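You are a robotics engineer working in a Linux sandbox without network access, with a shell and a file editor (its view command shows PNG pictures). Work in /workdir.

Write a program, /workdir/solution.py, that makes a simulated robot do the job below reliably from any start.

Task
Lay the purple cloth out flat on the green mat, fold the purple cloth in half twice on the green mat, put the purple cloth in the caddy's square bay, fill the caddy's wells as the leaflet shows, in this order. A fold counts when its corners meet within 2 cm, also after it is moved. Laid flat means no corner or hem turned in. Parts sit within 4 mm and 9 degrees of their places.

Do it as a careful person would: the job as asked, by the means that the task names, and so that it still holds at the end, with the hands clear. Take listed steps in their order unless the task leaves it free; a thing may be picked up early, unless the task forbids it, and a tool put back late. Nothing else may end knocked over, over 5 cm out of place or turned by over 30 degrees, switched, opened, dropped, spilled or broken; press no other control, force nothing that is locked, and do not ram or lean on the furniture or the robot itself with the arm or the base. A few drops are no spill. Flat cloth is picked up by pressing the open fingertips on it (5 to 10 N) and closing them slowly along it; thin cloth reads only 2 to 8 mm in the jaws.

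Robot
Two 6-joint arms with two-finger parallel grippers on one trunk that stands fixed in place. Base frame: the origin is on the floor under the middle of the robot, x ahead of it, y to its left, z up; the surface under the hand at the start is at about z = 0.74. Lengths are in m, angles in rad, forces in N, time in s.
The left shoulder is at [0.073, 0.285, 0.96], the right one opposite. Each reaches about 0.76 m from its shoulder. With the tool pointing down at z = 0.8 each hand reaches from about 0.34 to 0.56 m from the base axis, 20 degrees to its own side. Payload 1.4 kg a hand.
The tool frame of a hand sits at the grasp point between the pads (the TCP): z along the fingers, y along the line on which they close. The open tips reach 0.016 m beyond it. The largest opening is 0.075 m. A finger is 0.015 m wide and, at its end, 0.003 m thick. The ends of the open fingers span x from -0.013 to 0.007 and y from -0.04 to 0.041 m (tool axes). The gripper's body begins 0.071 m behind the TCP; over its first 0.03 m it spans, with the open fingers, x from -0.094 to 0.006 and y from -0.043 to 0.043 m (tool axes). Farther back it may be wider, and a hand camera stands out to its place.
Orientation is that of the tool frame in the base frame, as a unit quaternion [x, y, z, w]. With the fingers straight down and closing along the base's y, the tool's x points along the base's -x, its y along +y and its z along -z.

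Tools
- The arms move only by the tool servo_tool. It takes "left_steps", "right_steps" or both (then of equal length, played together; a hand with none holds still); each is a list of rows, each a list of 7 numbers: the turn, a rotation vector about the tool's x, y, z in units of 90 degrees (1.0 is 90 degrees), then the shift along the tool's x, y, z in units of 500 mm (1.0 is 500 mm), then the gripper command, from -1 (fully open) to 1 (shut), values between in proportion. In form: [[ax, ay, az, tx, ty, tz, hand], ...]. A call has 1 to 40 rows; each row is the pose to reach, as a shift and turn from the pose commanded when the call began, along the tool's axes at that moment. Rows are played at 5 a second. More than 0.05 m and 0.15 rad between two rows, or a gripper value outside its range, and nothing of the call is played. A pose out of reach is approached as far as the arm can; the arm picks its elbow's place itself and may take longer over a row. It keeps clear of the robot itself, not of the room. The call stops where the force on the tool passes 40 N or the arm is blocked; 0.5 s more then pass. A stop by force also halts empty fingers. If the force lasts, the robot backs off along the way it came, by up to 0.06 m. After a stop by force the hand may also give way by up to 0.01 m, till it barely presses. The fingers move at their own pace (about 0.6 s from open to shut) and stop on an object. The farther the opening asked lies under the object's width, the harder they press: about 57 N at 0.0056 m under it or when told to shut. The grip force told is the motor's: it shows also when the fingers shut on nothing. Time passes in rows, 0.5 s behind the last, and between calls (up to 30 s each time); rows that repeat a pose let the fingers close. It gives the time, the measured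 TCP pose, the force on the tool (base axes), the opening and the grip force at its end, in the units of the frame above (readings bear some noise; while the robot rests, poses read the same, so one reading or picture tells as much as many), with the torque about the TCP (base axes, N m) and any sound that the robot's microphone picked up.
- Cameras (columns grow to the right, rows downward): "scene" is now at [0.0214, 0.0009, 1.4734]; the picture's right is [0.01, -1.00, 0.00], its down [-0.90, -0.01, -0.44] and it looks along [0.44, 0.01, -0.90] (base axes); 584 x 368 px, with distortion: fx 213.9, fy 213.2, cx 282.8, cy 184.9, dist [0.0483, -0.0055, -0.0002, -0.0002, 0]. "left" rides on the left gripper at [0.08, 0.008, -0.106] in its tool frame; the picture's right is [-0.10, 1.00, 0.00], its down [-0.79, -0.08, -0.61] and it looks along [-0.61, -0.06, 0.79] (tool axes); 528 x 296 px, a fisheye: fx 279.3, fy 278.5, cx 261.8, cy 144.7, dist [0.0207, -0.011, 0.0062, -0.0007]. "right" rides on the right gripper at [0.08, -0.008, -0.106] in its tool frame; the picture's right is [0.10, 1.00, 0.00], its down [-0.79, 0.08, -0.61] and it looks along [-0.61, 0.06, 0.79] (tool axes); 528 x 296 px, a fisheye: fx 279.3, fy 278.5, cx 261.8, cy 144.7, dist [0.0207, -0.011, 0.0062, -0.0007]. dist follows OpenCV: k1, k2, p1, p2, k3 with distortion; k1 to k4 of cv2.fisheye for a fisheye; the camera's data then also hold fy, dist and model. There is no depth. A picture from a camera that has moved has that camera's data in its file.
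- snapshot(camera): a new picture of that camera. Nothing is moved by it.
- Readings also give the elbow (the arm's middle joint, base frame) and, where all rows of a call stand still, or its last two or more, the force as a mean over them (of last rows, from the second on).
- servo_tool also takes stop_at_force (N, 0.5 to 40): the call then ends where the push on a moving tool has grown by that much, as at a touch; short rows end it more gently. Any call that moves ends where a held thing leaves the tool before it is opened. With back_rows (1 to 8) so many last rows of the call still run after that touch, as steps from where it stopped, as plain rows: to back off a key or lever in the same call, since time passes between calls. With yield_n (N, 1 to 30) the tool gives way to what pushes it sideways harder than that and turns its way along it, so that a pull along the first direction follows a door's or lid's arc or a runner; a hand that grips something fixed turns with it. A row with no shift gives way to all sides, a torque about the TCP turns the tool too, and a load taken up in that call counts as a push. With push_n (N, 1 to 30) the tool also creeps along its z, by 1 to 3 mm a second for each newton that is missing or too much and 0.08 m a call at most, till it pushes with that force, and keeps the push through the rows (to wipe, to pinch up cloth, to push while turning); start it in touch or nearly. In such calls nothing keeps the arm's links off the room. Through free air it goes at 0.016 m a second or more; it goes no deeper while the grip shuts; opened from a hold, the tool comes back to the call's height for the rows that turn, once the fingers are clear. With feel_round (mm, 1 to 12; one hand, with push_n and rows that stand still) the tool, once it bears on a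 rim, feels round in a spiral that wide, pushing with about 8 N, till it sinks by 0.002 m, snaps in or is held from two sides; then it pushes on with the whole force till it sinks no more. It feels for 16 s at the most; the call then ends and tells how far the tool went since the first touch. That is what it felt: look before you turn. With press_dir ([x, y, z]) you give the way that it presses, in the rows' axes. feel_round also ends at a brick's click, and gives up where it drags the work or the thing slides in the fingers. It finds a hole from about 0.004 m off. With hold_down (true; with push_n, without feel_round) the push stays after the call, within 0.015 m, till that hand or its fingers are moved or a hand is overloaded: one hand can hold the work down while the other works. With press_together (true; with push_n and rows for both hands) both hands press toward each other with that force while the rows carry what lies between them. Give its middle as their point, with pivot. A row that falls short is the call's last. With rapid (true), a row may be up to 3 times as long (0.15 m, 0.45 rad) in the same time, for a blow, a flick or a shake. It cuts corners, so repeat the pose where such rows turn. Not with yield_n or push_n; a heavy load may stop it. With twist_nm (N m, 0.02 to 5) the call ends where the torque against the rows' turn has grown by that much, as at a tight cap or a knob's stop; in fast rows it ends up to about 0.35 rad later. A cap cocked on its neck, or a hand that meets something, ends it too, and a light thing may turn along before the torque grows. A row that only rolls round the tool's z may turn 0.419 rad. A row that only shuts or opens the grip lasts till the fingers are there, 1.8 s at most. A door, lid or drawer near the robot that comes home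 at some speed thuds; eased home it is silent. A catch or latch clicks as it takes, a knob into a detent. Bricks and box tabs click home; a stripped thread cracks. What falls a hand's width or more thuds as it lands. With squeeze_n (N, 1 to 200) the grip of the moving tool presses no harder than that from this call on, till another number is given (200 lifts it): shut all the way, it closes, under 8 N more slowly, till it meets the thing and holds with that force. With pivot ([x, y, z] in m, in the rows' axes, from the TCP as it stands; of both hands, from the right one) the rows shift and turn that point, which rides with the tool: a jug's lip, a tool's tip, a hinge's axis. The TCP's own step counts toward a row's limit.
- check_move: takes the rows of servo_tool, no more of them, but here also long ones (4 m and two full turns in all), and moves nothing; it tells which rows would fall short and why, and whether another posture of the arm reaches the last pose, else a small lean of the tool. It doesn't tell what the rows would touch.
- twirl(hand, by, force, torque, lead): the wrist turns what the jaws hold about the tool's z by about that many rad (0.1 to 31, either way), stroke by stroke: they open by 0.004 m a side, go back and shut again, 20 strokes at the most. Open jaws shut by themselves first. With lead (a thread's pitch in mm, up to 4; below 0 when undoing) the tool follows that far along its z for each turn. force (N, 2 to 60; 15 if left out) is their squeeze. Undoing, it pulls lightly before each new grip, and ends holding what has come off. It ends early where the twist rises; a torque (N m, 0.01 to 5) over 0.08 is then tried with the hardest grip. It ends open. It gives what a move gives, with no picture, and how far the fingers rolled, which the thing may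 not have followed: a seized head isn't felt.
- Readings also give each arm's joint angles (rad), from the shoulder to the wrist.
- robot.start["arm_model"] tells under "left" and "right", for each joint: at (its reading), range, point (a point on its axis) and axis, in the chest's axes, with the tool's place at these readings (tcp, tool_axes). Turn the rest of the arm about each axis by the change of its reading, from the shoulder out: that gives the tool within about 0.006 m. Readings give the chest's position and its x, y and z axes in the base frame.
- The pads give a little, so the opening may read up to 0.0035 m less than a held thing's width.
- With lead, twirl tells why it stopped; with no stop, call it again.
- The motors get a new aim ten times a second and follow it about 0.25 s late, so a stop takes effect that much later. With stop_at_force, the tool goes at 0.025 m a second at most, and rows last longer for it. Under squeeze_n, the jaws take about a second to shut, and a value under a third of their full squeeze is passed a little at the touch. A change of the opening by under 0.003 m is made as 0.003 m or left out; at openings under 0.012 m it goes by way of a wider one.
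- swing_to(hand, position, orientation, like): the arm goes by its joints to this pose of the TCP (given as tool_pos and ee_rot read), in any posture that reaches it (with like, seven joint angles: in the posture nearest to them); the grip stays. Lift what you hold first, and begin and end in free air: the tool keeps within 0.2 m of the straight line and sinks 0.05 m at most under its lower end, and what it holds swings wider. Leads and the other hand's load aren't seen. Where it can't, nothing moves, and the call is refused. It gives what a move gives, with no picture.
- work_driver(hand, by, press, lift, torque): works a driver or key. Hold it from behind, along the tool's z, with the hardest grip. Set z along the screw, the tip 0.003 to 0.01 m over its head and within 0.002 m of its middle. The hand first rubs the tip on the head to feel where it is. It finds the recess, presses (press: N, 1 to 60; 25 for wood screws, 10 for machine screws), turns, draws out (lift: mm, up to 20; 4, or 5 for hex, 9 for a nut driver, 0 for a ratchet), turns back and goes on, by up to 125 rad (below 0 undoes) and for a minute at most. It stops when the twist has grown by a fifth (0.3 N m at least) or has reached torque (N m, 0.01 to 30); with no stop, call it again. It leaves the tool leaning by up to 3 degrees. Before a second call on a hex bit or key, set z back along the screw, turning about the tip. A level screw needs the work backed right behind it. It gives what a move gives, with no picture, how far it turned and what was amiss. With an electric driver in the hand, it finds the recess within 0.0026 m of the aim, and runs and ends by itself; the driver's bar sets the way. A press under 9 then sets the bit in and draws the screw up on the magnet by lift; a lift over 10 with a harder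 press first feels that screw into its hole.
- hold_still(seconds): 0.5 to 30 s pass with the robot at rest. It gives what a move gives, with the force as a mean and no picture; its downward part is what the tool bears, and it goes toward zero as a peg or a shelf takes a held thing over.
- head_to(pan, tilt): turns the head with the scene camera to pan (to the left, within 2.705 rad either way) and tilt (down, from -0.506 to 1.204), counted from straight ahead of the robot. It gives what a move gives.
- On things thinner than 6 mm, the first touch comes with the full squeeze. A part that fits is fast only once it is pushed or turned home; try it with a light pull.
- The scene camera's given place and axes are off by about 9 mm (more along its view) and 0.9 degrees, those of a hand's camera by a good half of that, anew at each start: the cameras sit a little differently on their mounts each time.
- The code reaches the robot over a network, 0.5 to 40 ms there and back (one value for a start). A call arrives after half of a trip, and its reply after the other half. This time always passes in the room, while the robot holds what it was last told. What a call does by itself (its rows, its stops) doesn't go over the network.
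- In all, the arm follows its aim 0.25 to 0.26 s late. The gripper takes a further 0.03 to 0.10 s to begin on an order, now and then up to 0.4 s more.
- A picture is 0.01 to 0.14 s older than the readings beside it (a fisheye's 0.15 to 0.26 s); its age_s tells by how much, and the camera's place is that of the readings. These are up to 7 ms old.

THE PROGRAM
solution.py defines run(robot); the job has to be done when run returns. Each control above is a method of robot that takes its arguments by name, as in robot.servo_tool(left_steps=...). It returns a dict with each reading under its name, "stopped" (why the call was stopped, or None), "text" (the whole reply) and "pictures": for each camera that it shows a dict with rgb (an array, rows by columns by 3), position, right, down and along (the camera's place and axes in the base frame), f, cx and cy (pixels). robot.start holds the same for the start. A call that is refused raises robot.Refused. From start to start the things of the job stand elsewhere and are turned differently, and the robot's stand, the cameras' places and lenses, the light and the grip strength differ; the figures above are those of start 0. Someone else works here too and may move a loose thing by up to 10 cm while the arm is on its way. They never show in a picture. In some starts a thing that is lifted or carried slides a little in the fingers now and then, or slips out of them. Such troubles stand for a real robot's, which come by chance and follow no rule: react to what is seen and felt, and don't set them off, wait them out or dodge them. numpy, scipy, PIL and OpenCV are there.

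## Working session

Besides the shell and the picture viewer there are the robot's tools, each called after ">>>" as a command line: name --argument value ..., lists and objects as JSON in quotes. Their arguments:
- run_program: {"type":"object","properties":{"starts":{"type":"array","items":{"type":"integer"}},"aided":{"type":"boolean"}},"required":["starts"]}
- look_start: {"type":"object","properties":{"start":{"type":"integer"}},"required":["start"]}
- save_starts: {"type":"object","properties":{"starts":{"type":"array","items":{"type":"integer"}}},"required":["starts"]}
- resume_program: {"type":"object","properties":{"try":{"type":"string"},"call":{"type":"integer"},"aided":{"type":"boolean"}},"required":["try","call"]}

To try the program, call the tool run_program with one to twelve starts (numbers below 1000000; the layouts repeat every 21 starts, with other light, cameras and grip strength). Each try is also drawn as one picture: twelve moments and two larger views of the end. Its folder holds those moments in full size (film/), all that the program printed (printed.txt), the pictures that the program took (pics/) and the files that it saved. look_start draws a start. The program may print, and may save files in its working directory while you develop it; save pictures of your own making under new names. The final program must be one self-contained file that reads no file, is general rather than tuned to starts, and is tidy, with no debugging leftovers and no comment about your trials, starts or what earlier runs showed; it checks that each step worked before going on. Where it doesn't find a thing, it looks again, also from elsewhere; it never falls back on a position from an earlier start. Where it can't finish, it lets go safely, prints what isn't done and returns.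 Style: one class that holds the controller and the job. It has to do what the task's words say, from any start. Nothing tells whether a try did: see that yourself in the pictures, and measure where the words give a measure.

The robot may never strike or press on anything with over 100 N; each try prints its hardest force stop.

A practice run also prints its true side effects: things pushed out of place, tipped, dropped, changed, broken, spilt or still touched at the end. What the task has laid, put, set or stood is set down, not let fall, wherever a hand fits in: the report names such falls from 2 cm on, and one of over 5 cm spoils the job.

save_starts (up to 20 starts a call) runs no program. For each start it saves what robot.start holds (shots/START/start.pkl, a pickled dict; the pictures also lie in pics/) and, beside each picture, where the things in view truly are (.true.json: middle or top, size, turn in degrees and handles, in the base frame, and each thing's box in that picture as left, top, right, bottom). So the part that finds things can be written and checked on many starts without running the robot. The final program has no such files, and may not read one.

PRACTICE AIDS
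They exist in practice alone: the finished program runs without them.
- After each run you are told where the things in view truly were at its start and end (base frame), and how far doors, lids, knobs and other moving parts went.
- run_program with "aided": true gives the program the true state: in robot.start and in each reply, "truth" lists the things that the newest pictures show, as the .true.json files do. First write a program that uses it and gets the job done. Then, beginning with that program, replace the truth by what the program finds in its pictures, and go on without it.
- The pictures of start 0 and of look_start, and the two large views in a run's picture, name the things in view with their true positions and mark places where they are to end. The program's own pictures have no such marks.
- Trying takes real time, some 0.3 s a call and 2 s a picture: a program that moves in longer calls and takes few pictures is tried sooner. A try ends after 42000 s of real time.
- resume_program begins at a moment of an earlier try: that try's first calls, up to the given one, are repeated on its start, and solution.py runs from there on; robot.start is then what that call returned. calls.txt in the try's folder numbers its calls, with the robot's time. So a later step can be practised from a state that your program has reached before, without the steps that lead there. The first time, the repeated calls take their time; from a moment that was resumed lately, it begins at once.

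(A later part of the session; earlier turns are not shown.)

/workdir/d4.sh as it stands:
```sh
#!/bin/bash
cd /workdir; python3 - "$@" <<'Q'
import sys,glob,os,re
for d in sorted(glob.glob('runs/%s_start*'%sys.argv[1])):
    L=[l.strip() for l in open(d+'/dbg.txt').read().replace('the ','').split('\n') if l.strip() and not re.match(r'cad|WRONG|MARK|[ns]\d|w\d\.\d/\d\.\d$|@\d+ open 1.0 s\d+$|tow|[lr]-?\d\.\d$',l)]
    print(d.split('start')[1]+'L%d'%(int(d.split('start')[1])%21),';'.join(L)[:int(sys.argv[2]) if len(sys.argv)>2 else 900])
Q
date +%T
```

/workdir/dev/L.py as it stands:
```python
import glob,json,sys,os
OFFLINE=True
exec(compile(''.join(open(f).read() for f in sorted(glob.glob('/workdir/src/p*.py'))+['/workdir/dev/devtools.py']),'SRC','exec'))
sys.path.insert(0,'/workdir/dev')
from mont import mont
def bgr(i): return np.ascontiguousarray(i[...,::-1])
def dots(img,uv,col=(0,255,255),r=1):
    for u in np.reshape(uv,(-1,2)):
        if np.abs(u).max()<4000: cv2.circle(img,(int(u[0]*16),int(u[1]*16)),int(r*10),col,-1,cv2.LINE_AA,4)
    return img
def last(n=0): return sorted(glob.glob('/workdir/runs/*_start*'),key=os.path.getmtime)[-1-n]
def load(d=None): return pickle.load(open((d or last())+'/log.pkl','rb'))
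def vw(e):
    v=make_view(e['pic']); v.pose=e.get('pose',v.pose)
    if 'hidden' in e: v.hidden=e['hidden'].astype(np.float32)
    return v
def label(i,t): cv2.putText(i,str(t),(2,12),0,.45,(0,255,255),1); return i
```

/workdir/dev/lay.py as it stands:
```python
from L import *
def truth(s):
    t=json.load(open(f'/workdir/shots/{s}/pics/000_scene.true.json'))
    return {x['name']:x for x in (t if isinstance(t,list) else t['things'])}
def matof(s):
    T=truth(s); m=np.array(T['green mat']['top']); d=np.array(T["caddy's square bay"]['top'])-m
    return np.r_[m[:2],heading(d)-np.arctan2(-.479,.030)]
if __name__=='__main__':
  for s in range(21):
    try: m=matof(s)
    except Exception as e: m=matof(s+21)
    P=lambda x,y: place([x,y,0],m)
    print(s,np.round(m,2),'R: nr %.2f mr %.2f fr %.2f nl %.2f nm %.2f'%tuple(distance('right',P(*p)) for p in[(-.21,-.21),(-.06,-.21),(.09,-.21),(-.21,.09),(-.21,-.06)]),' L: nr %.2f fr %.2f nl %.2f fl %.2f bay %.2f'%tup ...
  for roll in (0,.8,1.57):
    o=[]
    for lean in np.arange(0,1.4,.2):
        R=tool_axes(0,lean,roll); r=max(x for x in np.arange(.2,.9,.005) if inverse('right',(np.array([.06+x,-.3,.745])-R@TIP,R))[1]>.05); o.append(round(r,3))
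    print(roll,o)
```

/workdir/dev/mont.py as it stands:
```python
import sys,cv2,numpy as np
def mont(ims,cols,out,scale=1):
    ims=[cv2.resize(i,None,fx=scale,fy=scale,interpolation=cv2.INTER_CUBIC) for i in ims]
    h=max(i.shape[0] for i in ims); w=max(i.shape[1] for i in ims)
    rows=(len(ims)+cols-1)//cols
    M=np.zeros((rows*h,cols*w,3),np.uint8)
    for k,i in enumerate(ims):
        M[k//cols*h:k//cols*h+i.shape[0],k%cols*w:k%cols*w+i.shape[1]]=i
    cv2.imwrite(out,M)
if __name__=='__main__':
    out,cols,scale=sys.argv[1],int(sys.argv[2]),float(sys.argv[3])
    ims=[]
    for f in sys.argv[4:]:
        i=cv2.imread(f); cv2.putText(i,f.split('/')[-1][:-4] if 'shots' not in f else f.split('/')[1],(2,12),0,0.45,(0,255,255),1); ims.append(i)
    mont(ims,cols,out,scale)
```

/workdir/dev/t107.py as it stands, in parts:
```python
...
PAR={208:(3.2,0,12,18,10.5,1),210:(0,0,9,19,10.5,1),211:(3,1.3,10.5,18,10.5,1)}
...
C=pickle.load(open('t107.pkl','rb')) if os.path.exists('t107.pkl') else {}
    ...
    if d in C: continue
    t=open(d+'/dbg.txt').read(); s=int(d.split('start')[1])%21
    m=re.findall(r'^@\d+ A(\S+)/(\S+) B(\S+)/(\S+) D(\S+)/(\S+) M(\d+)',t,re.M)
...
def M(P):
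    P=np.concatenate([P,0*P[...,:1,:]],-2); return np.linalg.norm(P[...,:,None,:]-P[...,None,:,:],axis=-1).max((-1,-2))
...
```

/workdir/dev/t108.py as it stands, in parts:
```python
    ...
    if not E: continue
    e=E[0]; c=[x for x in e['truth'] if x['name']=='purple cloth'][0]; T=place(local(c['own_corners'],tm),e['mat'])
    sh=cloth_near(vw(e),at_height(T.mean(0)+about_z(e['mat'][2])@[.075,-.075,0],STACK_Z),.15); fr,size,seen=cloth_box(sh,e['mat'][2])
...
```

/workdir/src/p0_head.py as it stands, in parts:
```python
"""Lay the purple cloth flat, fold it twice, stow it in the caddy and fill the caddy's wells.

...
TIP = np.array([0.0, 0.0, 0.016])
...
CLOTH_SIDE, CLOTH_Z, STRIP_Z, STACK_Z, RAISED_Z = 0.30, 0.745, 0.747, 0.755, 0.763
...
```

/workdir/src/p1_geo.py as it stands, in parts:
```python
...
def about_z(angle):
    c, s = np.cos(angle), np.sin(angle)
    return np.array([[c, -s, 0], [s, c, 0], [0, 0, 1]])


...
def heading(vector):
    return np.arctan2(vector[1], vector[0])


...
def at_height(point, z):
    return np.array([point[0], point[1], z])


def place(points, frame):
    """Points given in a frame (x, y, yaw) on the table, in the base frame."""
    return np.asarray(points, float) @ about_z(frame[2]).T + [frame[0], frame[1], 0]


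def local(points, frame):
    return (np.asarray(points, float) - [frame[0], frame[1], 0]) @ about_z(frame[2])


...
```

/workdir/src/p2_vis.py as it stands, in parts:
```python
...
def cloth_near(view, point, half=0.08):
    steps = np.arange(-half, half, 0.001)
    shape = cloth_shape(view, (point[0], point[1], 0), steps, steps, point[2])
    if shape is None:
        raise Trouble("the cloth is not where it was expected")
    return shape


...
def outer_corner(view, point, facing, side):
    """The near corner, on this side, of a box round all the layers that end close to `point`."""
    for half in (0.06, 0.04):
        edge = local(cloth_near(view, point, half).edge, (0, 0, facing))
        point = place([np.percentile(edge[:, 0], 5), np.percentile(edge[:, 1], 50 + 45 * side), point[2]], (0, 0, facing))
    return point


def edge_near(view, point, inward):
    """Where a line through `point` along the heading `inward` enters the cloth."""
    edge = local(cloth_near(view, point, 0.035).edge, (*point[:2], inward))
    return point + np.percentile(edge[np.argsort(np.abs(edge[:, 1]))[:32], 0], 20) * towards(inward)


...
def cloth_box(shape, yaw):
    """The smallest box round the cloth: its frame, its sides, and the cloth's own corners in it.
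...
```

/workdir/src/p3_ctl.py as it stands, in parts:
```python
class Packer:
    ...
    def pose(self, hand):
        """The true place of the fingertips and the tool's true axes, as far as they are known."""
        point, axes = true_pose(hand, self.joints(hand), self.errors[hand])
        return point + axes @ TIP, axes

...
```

```bash
cd /workdir && ./d4.sh 212 420; cd dev; python3 t107.py; cat t75.py
```

```text
379L1 @77 open 0.99 s285;@106 A-1/10 B3/3;w7.5;Fb -32/12/46 -43/-34/3;fingers missed a layer of cloth;@140 A-6/5 B3/3;w6.8;Fb -56/-10/40 -44/-36/3;Fp -48/42/13 -34/-19/53;Fo -53/43/13 -67/32/21;Fw -58/42/10 -72/31/21;@185 A4/14 B3/3 D-9/3 M17;w7.8;b 0/0 1/0 -1/-1;t -5/4 0/0 -1/2;@211 A-1/19 B4/5 D-11/6 M19;C(-73 59) 0.779
380L2 !55  r:meet other ar;@109 A1/15 B-1/8;w6.4;Fb -46/-7/38 -38/-33/5;Fp -43/35/18 -26/-13/58;Fo -47/36/14 -55/35/21;Fw -48/36/13 -56/35/20;@162 A11/17 B7/11 D3/15 M20;w7.7;b -1/0 0/0 -1/-3;t -9/4 -3/4 4/7;@190 A1/21 B4/15 D5/18 M21;C(-73 63) 0.779
382L4 @78 open 0.99 s290;@115 A-1/13 B-3/11;w7.3;Fb -45/7/39 -40/-38/4;Fp -51/30/16 -24/-27/56;Fo -57/31/15 -66/27/22;Fw -57/31/15 -66/27/22;@168 A1/8 B-3/9 D-9/4 M11;w7.6;b -1/1 0/1 -3/-1;t -7/4 0/2 3/1;@201 A-9/12 B-5/12 D-8/3 M15;C(-79 64) 0.781
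383L5 @108 A10/14 B1/9;w4.6;Fb -40/2/42 -40/-30/5;Fp -45/29/15 -21/-19/55;Fo -49/28/14 -54/22/44;Fw -51/28/14 -61/27/22;@161 A11/16 B2/8 D0/15 M19;w7.5;b -3/1 -1/1 -6/-3;t -10/-1 2/4 -1/0;@187 A-3/16 B3/13 D-6/12 M16;C(-72 69) 0.778
385L7 w8.5;@101 open 0.98 s283;@133 A5/10 B-5/3;w6.0;Fb -54/-7/28 -40/-27/4;Fp -51/31/16 -52/14/37;Fo -57/31/13 -59/16/26;Fw -58/30/13 -61/15/27;@184 A-1/2 B-4/-7 D-2/-13 M15;w7.9;b 1/1 1/1 -2/-3;t -1/-1 2/-1 7/2;@212 A0/2 B0/-7 D3/-14 M16;C(-86 68) 0.779
386L8 @109 A-12/12 B2/8;w9.0;Fb -59/-25/18 -37/-34/5;Fp -57/30/17 -45/20/25;Fo -63/31/17 -49/22/23;Fw -64/31/16 -49/22/23;@162 A-3/10 B2/9 D13/3 M17;w7.4;b -4/0 0/-1 -5/0;t -6/-8 -2/-10 -1/-5;@192 A-12/1 B0/-2 D7/-3 M19;C(-83 62) 0.787
388L10 @76 open 0.99 s292;@108 A-2/15 B-2/8;w7.5;Fb -47/-12/37 -37/-28/27;Fp -51/30/15 -39/26/21;Fo -56/29/15 -55/26/21;Fw -58/29/15 -61/25/21;@160 A1/8 B-3/9 D-2/4 M9;w7.3;b -2/-1 0/0 -3/-2;t -12/-5 -1/1 -9/0;@188 A-14/3 B-5/10 D-15/2 M15;C(-70 66) 0.781
389L11 @110 A-2/17 B-1/11;w4.5;Fb -58/-21/14 -50/-31/16;Fp -58/25/21 -48/18/39;Fo -61/26/16 -58/22/23;Fw -62/25/16 -58/21/24;@165 A-2/5 B-1/10 D2/2 M10;w8.7;b -1/-1 1/-1 -1/-3;t -4/-8 0/0 -4/-6;@194 A-7/-3 B-1/9 D-4/-7 M16;C(-89 59) 0.791
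392L14 @75 open 0.99 s294;@106 A-19/12 B0/12;w8.5;Fb -59/-20/24 -31/-26/24;Fp -63/26/19 -20/-1/53;Fo -66/26/16 -50/25/34;Fw -67/26/15 -56/25/27;@159 A-10/1 B0/11 D1/1 M14;w8.5;b -2/-2 0/1 -4/-4;t 3/-2 5/-5 7/-2;@188 A-9/-5 B6/8 D3/-7 M20;C(-68 81) 0.78
393L15 @77 open 0.99 s291;@109 A8/10 B-3/9;w6.2;Fb -41/-19/28 -38/-33/15;Fp -48/25/20 -11/-29/44;Fo -52/26/16 -55/24/31;Fw -57/26/14 -64/23/19;@162 A4/14 B-5/9 D-3/11 M15;w9.1;b -1/-1 0/0 -3/-5;t 3/-6 4/5 16/1;@196 A5/8 B0/15 D10/8 M15;C(-86 56) 0.781
394L16 @110 A-4/15 B-2/7;w8.2;Fb -59/-22/21 -40/-40/3;Fp -58/33/16 -22/-27/53;Fo -59/34/15 -51/35/24;Fw -60/33/15 -53/34/22;@163 A-1/10 B-2/7 D6/11 M13;w6.8;b -1/1 0/1 -1/-1;t -2/3 0/3 2/-3;@191 A-4/15 B-3/12 D4/8 M16;C(-73 67) 0.78
395L17 @78 open 0.98 s289;@110 A1/12 B-5/5;w4.5;Fb -45/-14/36 -35/-30/20;Fp -50/30/16 -41/25/23;Fo -54/30/15 -50/25/21;Fw -55/30/15 -51/25/21;@165 A5/9 B-6/5 D9/4 M15;w8.3;b -2/-1 0/1 -2/-2;t -8/-7 0/5 -4/-8;@194 A-5/0 B-6/11 D3/-5 M18;C(-82 64) 0.777
09:45:52
[ 3.   0.8 10.5 18.5  9.   1. ] 0.22 0.13 47 mat [17.  17.5 18.1 18.7 19.4 19.8 20.2 20.6] bay [19.2 19.4 19.8 21.  21.3 22.3 24.4 24.9]
[ 0.   0.4 11.  19.2  7.  -0.3] 0.20 0.11 47 mat [17.3 17.6 17.6 17.8 18.4 18.7 19.4 19.7] bay [19.2 19.2 19.4 20.4 20.6 20.9 23.7 25.1]
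import sys,glob,pickle,cv2,numpy as np
from mont import *
ims=[]
for pat in sys.argv[1].split(','):
  for d in sorted(glob.glob('/workdir/runs/'+pat)):
    for e in pickle.load(open(d+'/log.pkl','rb')):
        if any(e.get('tag','').startswith(t) for t in sys.argv[2].split(',')):
            i=np.clip(e['pic']['rgb'][...,::-1]*1.3,0,255).astype(np.uint8).copy()
            if len(sys.argv)>5: x0,y0,x1,y1=map(int,sys.argv[5].split(',')); i=i[y0:y1,x0:x1].copy()
            cv2.putText(i,d.split('start')[1]+' '+e['tag'][:8]+' %d'%e['n'],(2,10),0,.35,(0,255,255)); ims.append(i)
mont(ims,int(sys.argv[3]),'/workdir/view/a.png',float(sys.argv[4]))
```

```bash
cd /workdir/dev && python3 t75.py '212_start380,212_start385,212_start386,212_start393' XRp,XLp,XRw,XLw 4 0.9
```

```text
(no output)
```

View /workdir/view/a.png

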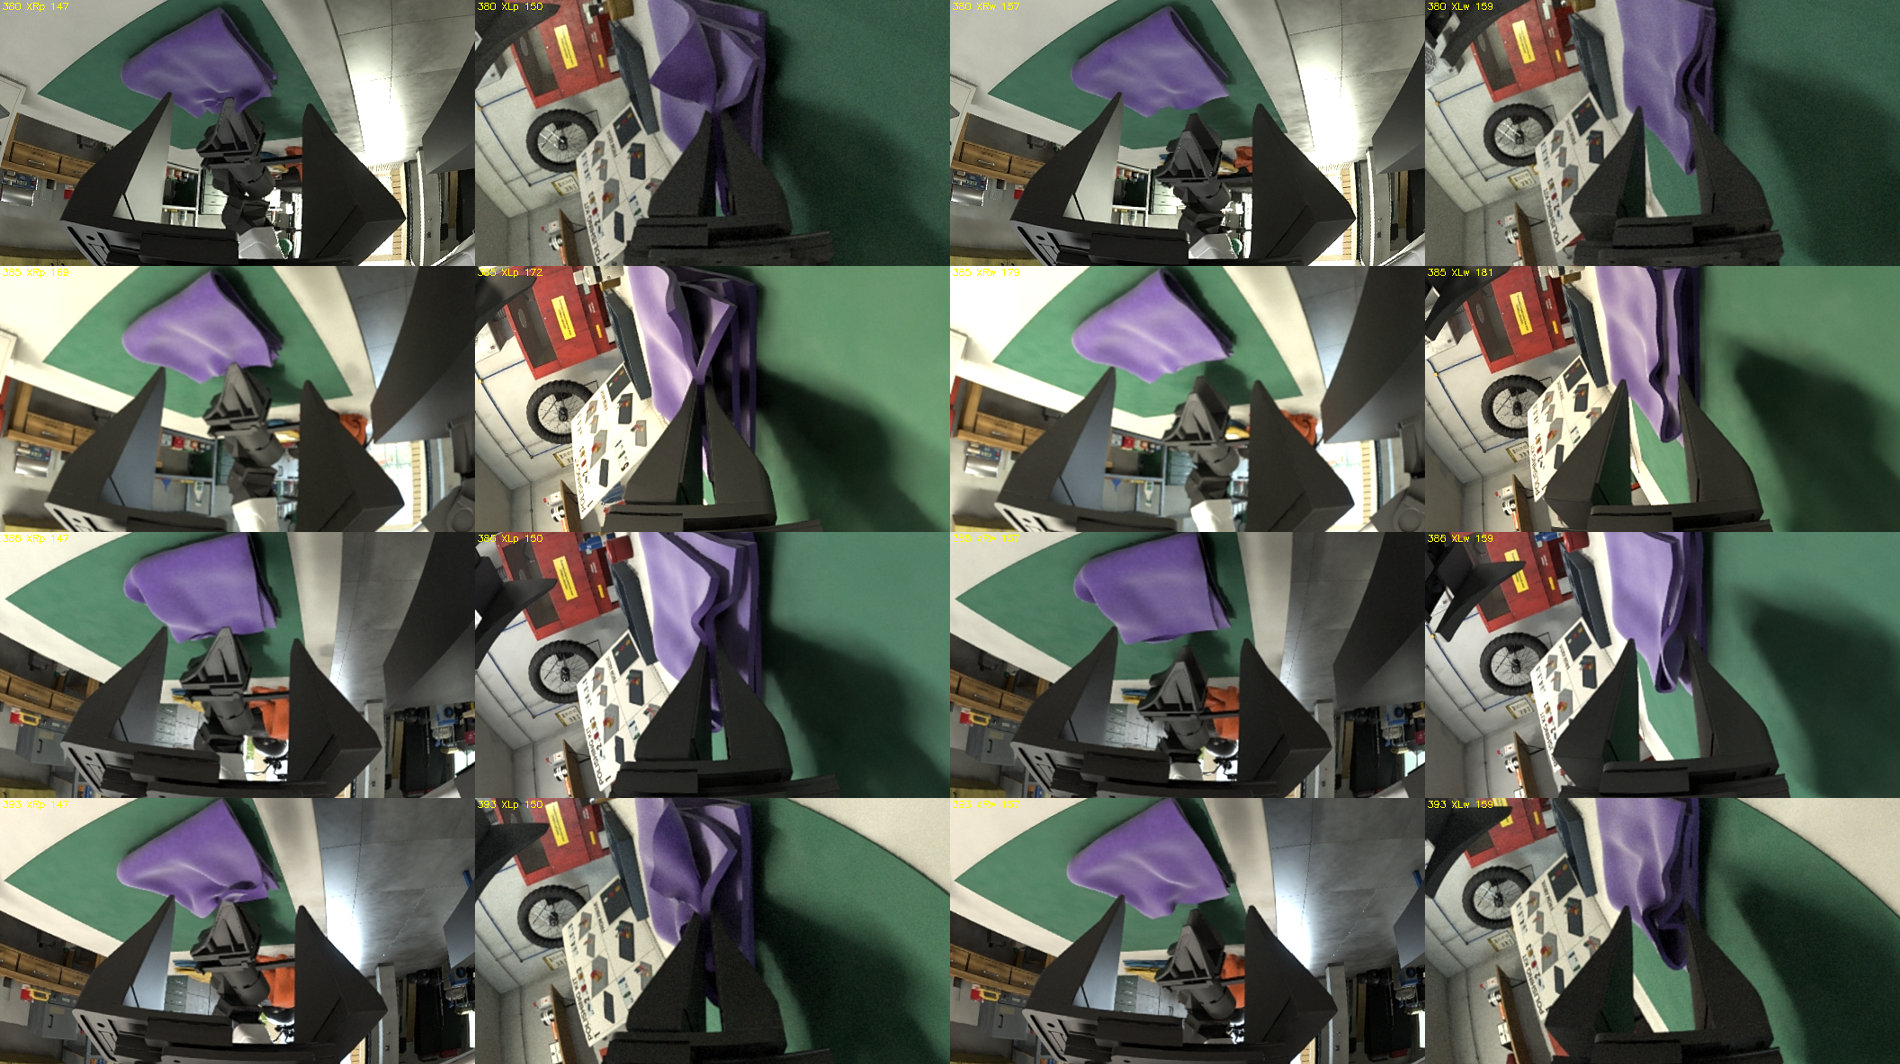

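```bash
cd /workdir/dev && cat e84.py; cd ..; ./d4.sh 211 260; cd dev; python3 t75.py '211_*' XFright 4 1.3 100,0,430,260
```

```text
def _ch(j,tips,hold,frame,st,*a):
    if st[-1][1]==.758: j.f1=hold,frame,tips
hook('carry_hem',after=_ch)
def _gr(j,o,*a,**k):
    if o.get('left')==.025==o.get('right'):
        hold,frame,tips=j.f1
        for h in SIDE: keep(j,j.look(h),'XF'+h)
        T=local(TT(j),frame)*1e3; q={h:local(j.pose(h)[0],frame)*1e3 for h in SIDE}
        D('hem%.0f/%.0f'%(T[2,1]-150,T[3,1]+150),*['%s in%.0f true%.0f e%.0f'%(h[0],150-s*(1e3*hold[h][0][1]-10.5),s*(T[k,1]-q[h][1]),q[h][1]-1e3*local(tips[h],frame)[1]) for h,s,k in(('left',1,1),('right',-1,0))])
hook('grip',before=_gr)
358L1 @80 open 0.99 s285;hem1/-0 l in8 true11 e-3 r in11 true5 e1;@113 A-14/11 B-2/5;w6.2;@146 A-2/7 B1/5 D6/-1 M11;nov0;nov1;w7.6;b -1/-1 0/0 -3/-2;t -3/-2 -1/-3 -1/-5;@193 A-7/5 B-1/4 D1/-8 M15;C(-82 73) 0.779
359L2 w3.5/16.8;a corner of cloth was missed or bunched up;w2.7/17.9;a corner of cloth was missed or bunched up;@123 open 0.99 s290;hem-2/-2 l in13 true9 e-2 r in10 true1 e4;@156 A-3/11 B-4/5;w5.9;@194 A6/13 B-4/6 D4/-3 M16;w8.2;b -1/-1 0/-1 -2/-1;t -2/0 0/-2 -1/2;@
361L4 @78 open 0.99 s286;hem-2/-2 l in11 true9 e-6 r in11 true1 e4;@115 A-8/20 B1/10;w6.2;@152 A-5/-2 B0/12 D4/7 M15;w9.9;b -3/-2 1/0 -8/-6;t -8/0 0/-4 -9/-4;nov0;@210 A-15/-4 B0/9 D-12/-3 M20;C(-73 63) 0.78
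365L8 @77 open 0.99 s289;hem-1/-1 l in11 true10 e-5 r in9 true1 e4;@112 A8/12 B-3/8;w8.1;@150 A13/10 B-3/8 D9/9 M16;w8.8;b -1/1 0/1 -1/-1;t -12/-13 0/-1 -10/-11;nov0;@204 A-1/-2 B-3/8 D-2/-2 M10;C(-70 72) 0.778
367L10 @77 open 0.99 s292;hem-2/-1 l in12 true7 e-4 r in10 true0 e4;@112 A2/11 B-2/6;w8.1;@149 A3/4 B-3/8 D7/7 M10;w8.1;b -1/-1 0/0 -4/-6;t -5/-4 1/0 -1/-5;@208 A-3/-1 B-1/7 D4/-4 M12;C(-73 69) 0.779
368L11 @76 open 0.99 s293;hem-2/-0 l in11 true13 e-2 r in11 true-0 e0;@111 A-7/14 B2/13;w7.9;@145 A-5/3 B2/13 D5/4 M13;w7.6;b -1/-1 0/0 -2/-3;t -6/-1 1/1 -4/-3;@199 A-12/1 B3/14 D-2/-2 M20;C(-71 68) 0.778
370L13 hem-1/-1 l in10 true6 e-3 r in11 true-1 e3;@108 A-1/13 B-2/8;w6.7;@138 A2/2 B4/8 D6/0 M9;nov0;w7.0;b -1/-1 0/0 -4/-2;t -6/-9 -3/-9 -4/-12;@187 A-5/-6 B1/1 D-2/-13 M14;C(-79 73) 0.782
371L14 @76 open 0.99 s293;hem-3/-2 l in12 true8 e-3 r in10 true0 e1;@110 A2/13 B2/11;w4.7;@147 A6/7 B10/13 D7/2 M16;w7.0;b -2/-1 0/0 -2/-3;t -7/-9 0/-3 -2/-11;@202 A-2/-2 B10/11 D3/-11 M23;C(-85 68) 0.788
372L15 hem-3/-3 l in13 true7 e-5 r in11 true3 e0;@117 A3/10 B-1/6;w8.0;@156 A6/11 B2/5 D5/-7 M18;w7.3;b 0/-1 0/-1 0/0;t -1/1 0/-6 -2/-4;@214 A6/10 B3/-3 D3/-11 M21;C(-76 72) 0.793
373L16 hem-1/-1 l in10 true7 e-4 r in11 true5 e0;@113 A-3/10 B-3/6;w6.9;@153 A-5/2 B-1/3 D7/-6 M14;w9.0;b 0/-1 0/0 -4/-2;t 3/4 1/-2 3/-2;@205 A-1/5 B1/1 D6/-10 M17;C(-57 80) 0.786
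374L17 @79 open 0.99 s290;hem-1/-2 l in13 true11 e-4 r in9 true-2 e1;@113 A1/13 B-2/9;w8.0;@152 A6/1 B-3/5 D4/-10 M17;w8.8;b 0/0 0/0 -1/-2;t -2/-11 3/-10 -2/-17;@210 A4/-11 B0/-5 D2/-28 M28;C(-88 69) 0.781
377L20 hem-1/-2 l in10 true11 e-2 r in11 true-0 e2;@115 A-2/14 B-1/10;w8.4;@146 A1/1 B0/6 D5/-2 M9;nov0;w8.4;b 0/0 0/0 -2/-1;t 4/-3 -1/-8 3/-9;@196 A5/-1 B0/-1 D6/-10 M12;C(-68 84) 0.781
09:54:20
```

View /workdir/view/a.png

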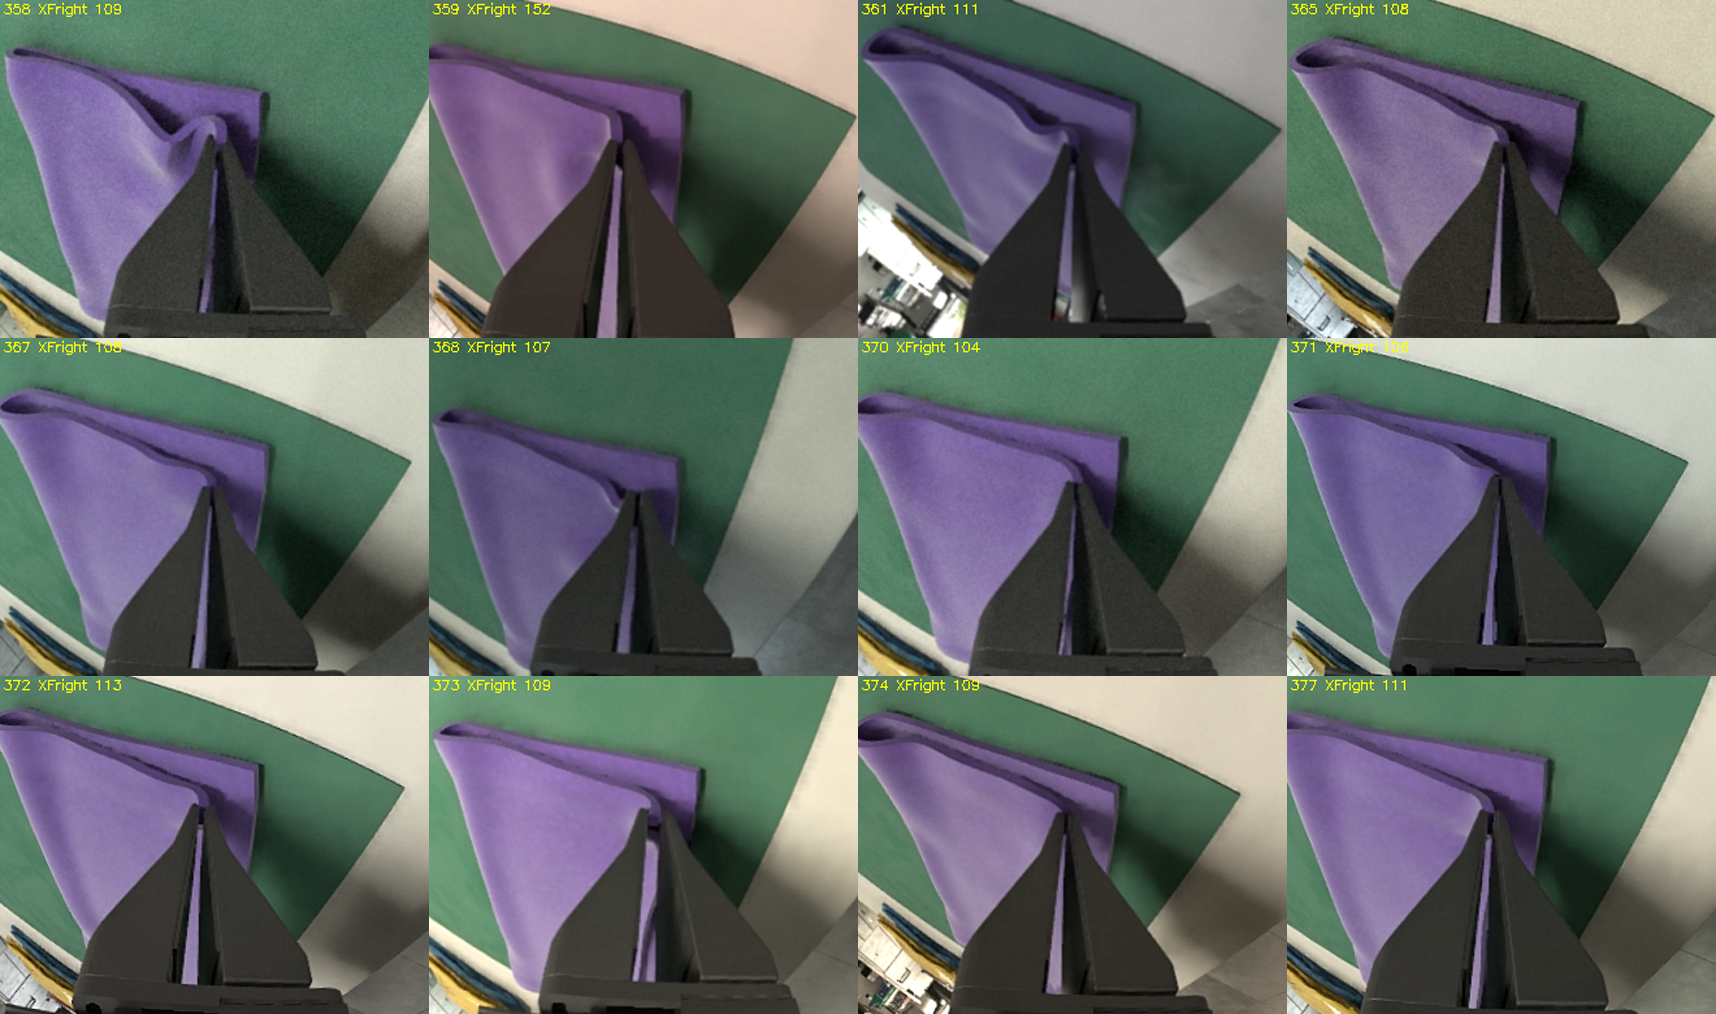

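```bash
cd /workdir/dev && grep -n "def cloth_near" -A14 ../src/p2_vis.py; grep -n "def outer_corner" -A22 ../src/p2_vis.py;  grep -n "def edge_near" -A16 ../src/p2_vis.py; cat > t109.py <<'E'
from lay import *
import re
np.set_printoptions(precision=2,suppress=True,linewidth=200)
for h,k,c0,s_,col in (('right',0,3,-1,0),('left',1,2,1,2)):
  R=[]
  for d in sorted(sum([glob.glob('/workdir/runs/'+p) for p in sys.argv[1].split(',')],[])):
    s=int(d.split('start')[1])%21
    try: tm=matof(s)
    except Exception: tm=matof(s+21)
    E=[e for e in load(d) if e.get('tag','').startswith(sys.argv[2]+h)]
    if not E: continue
    m1=re.findall(r'^@\d+ A(\S+)/(\S+) B(\S+)/(\S+)$',open(d+'/dbg.txt').read(),re.M)[0]
    e=E[0]; c=[x for x in e['truth'] if x['name']=='purple cloth'][0]; T=place(local(c['own_corners'],tm),e['mat']); f=heading(T[2]-T[3])-np.pi/2; fr=np.r_[T[c0,:2],f]; v=vw(e)
    L=[1e3*local(edge_near(v,place([.15,-s_*y,.753],fr),f+np.pi),fr)[0] for y in(.02,.04,.07)]
    oc=1e3*local(outer_corner(v,at_height(T[c0],CLOTH_Z),f,s_),fr); tip=1e3*local(v.tool[0]+v.tool[1]@TIP,fr) if hasattr(v,'tool') else [0,0,0]
    R.append([int(d.split('start')[1]),float(m1[col]),float(m1[col+1]),*L,*oc[:2],*(1e3*local(T[k],fr)-[0,0,741]),*(1e3*local(v.pose[0],fr)-[0,0,741])])
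  R=np.array(R); R=R[np.argsort(R[:,1])]; builtins.print(h); builtins.print(np.round(R).astype(int)); builtins.print(R.std(0)); builtins.print(np.corrcoef(R.T)[1])
E
python3 t109.py '211_*' XF
```

```text
251:def cloth_near(view, point, half=0.08):
252-    steps = np.arange(-half, half, 0.001)
253-    shape = cloth_shape(view, (point[0], point[1], 0), steps, steps, point[2])
254-    if shape is None:
255-        raise Trouble("the cloth is not where it was expected")
256-    return shape
257-
258-
259-def corner_near(view, point, outward, within=0.035):
260-    """The cloth's corner that points `outward` close to `point`."""
261-    costs = [(np.linalg.norm(corner.point - point) + 0.3 * corner.share, corner)
262-             for corner in cloth_near(view, point).corners
263-             if corner.outward @ outward > 0.6 and np.linalg.norm(corner.point - point) < within]
264-    if not costs:
265-        raise Trouble("a corner of the cloth is not where it was expected")
269:def outer_corner(view, point, facing, side):
270-    """The near corner, on this side, of a box round all the layers that end close to `point`."""
271-    for half in (0.06, 0.04):
272-        edge = local(cloth_near(view, point, half).edge, (0, 0, facing))
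273-        point = place([np.percentile(edge[:, 0], 5), np.percentile(edge[:, 1], 50 + 45 * side), point[2]], (0, 0, facing))
274-    return point
275-
276-
277-def edge_near(view, point, inward):
278-    """Where a line through `point` along the heading `inward` enters the cloth."""
279-    edge = local(cloth_near(view, point, 0.035).edge, (*point[:2], inward))
280-    return point + np.percentile(edge[np.argsort(np.abs(edge[:, 1]))[:32], 0], 20) * towards(inward)
281-
282-
283-def corner_at(corner, z):
284-    """The corner moved along its line of sight to another height."""
285-    ray = corner.point - corner.eye
286-    return corner._replace(point=corner.eye + ray * (z - corner.eye[2]) / ray[2])
287-
288-
289-def cloth_box(shape, yaw):
290-    """The smallest box round the cloth: its frame, its sides, and the cloth's own corners in it.
291-
277:def edge_near(view, point, inward):
278-    """Where a line through `point` along the heading `inward` enters the cloth."""
279-    edge = local(cloth_near(view, point, 0.035).edge, (*point[:2], inward))
280-    return point + np.percentile(edge[np.argsort(np.abs(edge[:, 1]))[:32], 0], 20) * towards(inward)
281-
282-
283-def corner_at(corner, z):
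284-    """The corner moved along its line of sight to another height."""
285-    ray = corner.point - corner.eye
286-    return corner._replace(point=corner.eye + ray * (z - corner.eye[2]) / ray[2])
287-
288-
289-def cloth_box(shape, yaw):
290-    """The smallest box round the cloth: its frame, its sides, and the cloth's own corners in it.
291-
292-    The corners come in the order near right, near left, far left, far right.
293-    """
right
[[358 -14  11 143 143 136  -2   2   9  17  25 -25 -68 127]
 [361  -8  20 159 167 148  -3   0  13  24  22 -23 -94  92]
 [368  -7  14 149 145 141  -3   1  10  21  20 -30 -79 130]
 [359  -3  11 156 148 143  -3   1  14  24  24 -32 -62 110]
 [373  -3  10 151 144 140  -2   1  10  17  26 -25 -70 129]
 [377  -2  14 157 148 143  -2   0  11  25  23 -24 -63 116]
 [370  -1  13 161 152 142  -2   0  12  25  18 -22 -72 125]
 [374   1  13 163 174 148  -3   2  13  23  17 -26 -90  99]
 [367   2  11 163 158 147  -2   1  15  25  20 -25 -75 117]
 [371   2  13 155 151 150  -2   1  12  22  21 -30 -71 127]
 [372   3  10 157 152 150  -3   1  12  20  22 -31 -73 110]
 [365   8  12 163 163 150  -3   1  18  23  25 -17 -79 111]]
[ 5.85  5.58  2.59  5.82  9.38  4.29  0.33  0.49  2.47  2.8   2.72  4.19  9.42 11.67]
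[ 0.47  1.   -0.29  0.77  0.4   0.77 -0.11 -0.26  0.76  0.38 -0.18  0.13 -0.05 -0.18]
left
[[359  -4   5 153 149 142   0   8   6   7  28 -45 -67 140]
 [365  -3   8 151 147 139  -1  12   5   6  24 -51 -64 134]
 [373  -3   6 151 147 140  -1   3   7   5  26 -23  96 125]
 [358  -2   5 152 148 143  12   1   7  10  24 -16  88 121]
 [370  -2   8 152 147 140   1   7   6   6  25 -22  95 123]
 [367  -2   6 150 147 140  -1  15   4   5  24 -50 -62 137]
 [374  -2   9 152 149 142   0  12   4   7  24 -50 -67 134]
 [372  -1   6 150 147 141   0  13   6   3  24 -52 -78 143]
 [377  -1  10 152 149 141   0   3   6  12  26 -28  98 131]
 [361   1  10 150 147 139  -1  14   7   5  20 -46 -67 140]
 [371   2  11 149 145 139   0  14   6   7  23 -45 -63 134]
 [368   2  13 150 146 139   0   7   6  13  24 -28  99 125]]
[ 5.85  1.88  2.47  1.13  1.18  1.32  3.44  4.77  0.86  2.89  1.84 12.84 79.96  6.9 ]
[ 0.16  1.    0.82 -0.71 -0.69 -0.46 -0.09  0.26  0.26  0.33 -0.65 -0.01  0.03  0.  ]
```

```bash
cd /workdir/dev && cat > t110.py <<'E'
exec(open('t107.py').read().split('now=')[0])
K=[k for k,v in C.items() if v[0] in PAR]
F1=np.array([re.findall(r'^@\d+ A(\S+)/(\S+) B(\S+)/(\S+)$',open(d+'/dbg.txt').read(),re.M)[-1] for d in K],float)
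p=PAR[max(PAR)]; dl=(p[0]-p[1]*sur)-(P[:,0]-P[:,1]*sur); ds=p[2]-P[:,2]; ax=p[3]-P[:,3]; bx=p[4]-P[:,4]; a=p[5]-P[:,5]
X=np.stack([ax+a,dl-ds,bx,ds,a,dl],1); S=R[:,3:9]+X; I=R[:,9:15]-R[:,3:9]; F1=F1+np.stack([ax,ds,bx,ds],1); F1-=F1.mean(0)
rng=np.random.default_rng(0)
def ev(n,S,I):
    Z=np.c_[S,I]; Z=Z.mean(0)+rng.standard_normal((6000,len(Z)))@(Z-Z.mean(0))/np.sqrt(len(Z)); S,I=Z[:,:6],Z[:,6:]
    def g(b,soft=1.5,part=False):
        s=S+[b[0]+b[2],b[3]-b[4],b[1],b[4],b[2],b[3]]; m=M(s.reshape(-1,3,2)),M((s+I).reshape(-1,3,2))
        if part: return [(x>20).mean()*100 for x in m]
        return (1/(1+np.exp((20-np.maximum(*m))/soft))).mean()
    b=minimize(g,np.zeros(5)).x; builtins.print('%-14s now %.3f best %.3f'%(n,g(np.zeros(5),.05),g(b,.05)),np.array(g(b,part=True)),b)
builtins.print(S.mean(0),S.std(0),I.mean(0),I.std(0),F1.std(0))
ev('base',S,I)
def resid(Y,x): x=x.reshape(len(x),-1); return Y-x@np.linalg.lstsq(x,Y-Y.mean(0),rcond=None)[0]
ev('A1x',resid(S,F1[:,0]),resid(I,F1[:,0])); ev('A1y B1y',resid(S,F1[:,[1,3]]),resid(I,F1[:,[1,3]])); ev('fold1',resid(S,F1),resid(I,F1))
c=(S[:,:2]+S[:,4:]-S[:,2:4])/2; c-=c.mean(0); ev('centre2',S-np.c_[c,0*c,c],I)
ev('tow/2',S,I.mean(0)+(I-I.mean(0))/2); ev('tow .75',S,I.mean(0)+(I-I.mean(0))*.75); ev('towx',S,I.mean(0)+(I-I.mean(0))*[.5,1,.5,1,.5,1]); ev('towy',S,I.mean(0)+(I-I.mean(0))*[1,.5,1,.5,1,.5]); ev('mat/2',S.mean(0)+(S-S.mean(0))/2,I); ev('nogain',S-[0,8,0,0,0,0],I)
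E
python3 t110.py
```

```text
[ 3.1  9.5 -0.2  8.1  3.4  5.4] [4.9 4.  3.4 4.1 4.6 6.8] [-6.6 -2.5 -0.3 -0.9 -3.6 -5.7] [4.8 5.2 2.2 3.9 5.5 4.9] [5.6 3.2 2.4 2.9]
base           now 0.171 best 0.156 [ 5.3 13.2] [ 1.5 -1.5 -2.3 -0.7  0.4]
A1x            now 0.146 best 0.136 [ 3.6 12.3] [ 1.9 -1.4 -2.  -0.9  0.2]
A1y B1y        now 0.113 best 0.102 [2.8 8.4] [ 1.4 -1.1 -2.5 -0.6  0.5]
fold1          now 0.062 best 0.055 [1.  4.9] [ 1.4 -1.3 -1.8 -0.9  0.4]
centre2        now 0.095 best 0.087 [2.  7.9] [ 1.4 -1.9 -0.9  0.2  0.6]
tow/2          now 0.109 best 0.086 [4.6 5.9] [ 1.4 -2.7 -3.7 -1.2  0.3]
tow .75        now 0.123 best 0.107 [4.9 8.2] [ 1.6 -2.1 -3.1 -1.1  0.2]
towx           now 0.166 best 0.147 [ 5.1 12.2] [ 1.8 -1.7 -3.  -1.3  0.1]
towy           now 0.113 best 0.099 [5.  7.1] [ 1.3 -1.6 -2.6 -0.6  0.5]
mat/2          now 0.029 best 0.025 [0.  2.5] [ 1.8 -1.1 -0.9 -0.6  0.3]
nogain         now 0.156 best 0.086 [3.2 6.8] [ 1.5 -0.6 -1.7 -1.5 -4.2]
```

```bash
cd /workdir/dev && cat >> t110.py <<'E'
builtins.print('coef on F1 (rows A1x A1y B1x B1y): S, then I'); builtins.print(np.linalg.lstsq(F1,np.c_[S-S.mean(0),I-I.mean(0)],rcond=None)[0])
ch=F1@np.linalg.lstsq(F1,c,rcond=None)[0]; ev('ff',S-np.c_[ch,0*c,ch],I)
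cy=c*[0,1]; ev('centre y',S-np.c_[cy,0*c,cy],I); cy=c*[1,0]; ev('centre x',S-np.c_[cy,0*c,cy],I)
for k in (.4,.6,.8,1):
    cy=(S[:,4:]-S[:,4:].mean(0))*[0,k]; ev('Dy %.1f'%k,S-np.c_[cy,0*c,cy],I)
    cy=(S[:,4:]-S[:,2:4]); cy=(cy-cy.mean(0))*[0,k]; ev('Dy-By %.1f'%k,S-np.c_[cy,0*c,cy],I)
E
python3 t110.py | tail -16; cat > t111.py <<'E'
from lay import *
import re
np.set_printoptions(precision=2,suppress=True,linewidth=200)
R=[]
for d in sorted(sum([glob.glob('/workdir/runs/'+p) for p in sys.argv[1].split(',')],[])):
    s=int(d.split('start')[1])%21
    try: tm=matof(s)
    except Exception: tm=matof(s+21)
    L=load(d); r=[s]
    for tag in 'XRp','XRw':
        e=[e for e in L if e.get('tag','').startswith(tag)][0]; c=[x for x in e['truth'] if x['name']=='purple cloth'][0]; T=place(local(c['own_corners'],tm),e['mat'])
        if tag=='XRp':
            e0=[e for e in L if e.get('tag','').startswith('stow')][0]; fr,size,seen=cloth_box(cloth_near(vw(e0),at_height(T.mean(0)+about_z(e['mat'][2])@[.075,-.075,0],STACK_Z),.15),e['mat'][2]); f=heading(seen[3]-seen[0])
        fr=np.r_[T[2,:2],f]; r+=[-1e3*local(edge_near(vw(e),place([x,-.145,.755],fr),f+np.pi/2),fr)[1] for x in(.025,.062)]
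    P=1e3*local(T,fr); R.append(r+[P[0,1],P[3,1],(P[0,1]+P[3,1])/2])
R=np.array(R); builtins.print(np.round(R).astype(int)); builtins.print(R.std(0)); builtins.print(np.corrcoef(R.T)[-3:])
E
python3 t111.py '212_*'
```

```text
coef on F1 (rows A1x A1y B1x B1y): S, then I
[[ 0.6  0.3  0.  -0.  -0.1  0.3 -0.2 -0.  -0.   0.1  0.1  0. ]
 [-0.2 -0.3 -0.   0.3  0.2  0.6 -0.4 -0.3 -0.2 -0.1 -0.7 -0.3]
 [-0.1  0.2  1.1  0.3 -0.1  0.7 -0.5  0.2 -0.3  0.1 -0.5  0.4]
 [ 0.1 -0.1 -0.   0.9 -0.1  0.5  0.2 -0.3  0.3 -0.1  0.3 -0.4]]
ff             now 0.148 best 0.137 [ 4.5 11.7] [ 1.7 -2.1 -2.3 -0.8  0.3]
centre y       now 0.106 best 0.100 [3.  8.8] [ 1.7 -1.  -1.7 -0.2  0.3]
centre x       now 0.149 best 0.137 [ 4.2 11.9] [ 1.6 -1.5 -1.4 -0.8  0.4]
Dy 0.4         now 0.147 best 0.140 [ 4.  12.1] [ 1.5 -1.5 -2.  -0.6  0. ]
Dy-By 0.4      now 0.137 best 0.121 [ 3.2 10.7] [ 1.5 -1.6 -2.2 -0.7  0.4]
Dy 0.6         now 0.169 best 0.165 [ 4.7 14.7] [ 1.6 -1.6 -2.1 -0.6  0.1]
Dy-By 0.6      now 0.136 best 0.126 [ 3.4 11.1] [ 1.6 -1.6 -2.1 -0.7  0.3]
Dy 0.8         now 0.202 best 0.194 [ 6.8 17.1] [ 1.6 -1.7 -2.  -0.9 -0.2]
Dy-By 0.8      now 0.135 best 0.129 [ 3.9 11.2] [ 1.5 -1.5 -2.  -0.6  0.1]
Dy 1.0         now 0.236 best 0.230 [ 9.4 20.4] [ 1.4 -1.5 -1.8 -1.3 -0.3]
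Dy-By 1.0      now 0.138 best 0.132 [ 4.  11.8] [ 1.4 -1.5 -1.8 -0.8  0.1]
[[  1 142 145 142 145  14   4   9]
 [  2 141 143 141 144  15  14  15]
 [  4 146 148 146 149   8   5   7]
 [  5 135 137 140 141  13  14  13]
 [  7 150 156 151 156   2 -12  -5]
 [  8 149 154 149 154  10   0   5]
 [ 10 143 147 144 148   8   4   6]
 [ 11 145 149 145 149   5   2   3]
 [ 14 144 150 146 152   2   1   2]
 [ 15 138 143 143 146  12  12  12]
 [ 16 140 142 141 144  10  10  10]
 [ 17 145 148 145 149   8   3   5]]
[5.3  4.23 5.1  3.32 4.3  4.06 7.08 5.3 ]
[[-0.4  -0.67 -0.71 -0.72 -0.74  1.    0.8   0.91]
 [-0.05 -0.88 -0.9  -0.9  -0.9   0.8   1.    0.97]
 [-0.19 -0.84 -0.87 -0.88 -0.89  0.91  0.97  1.  ]]
```

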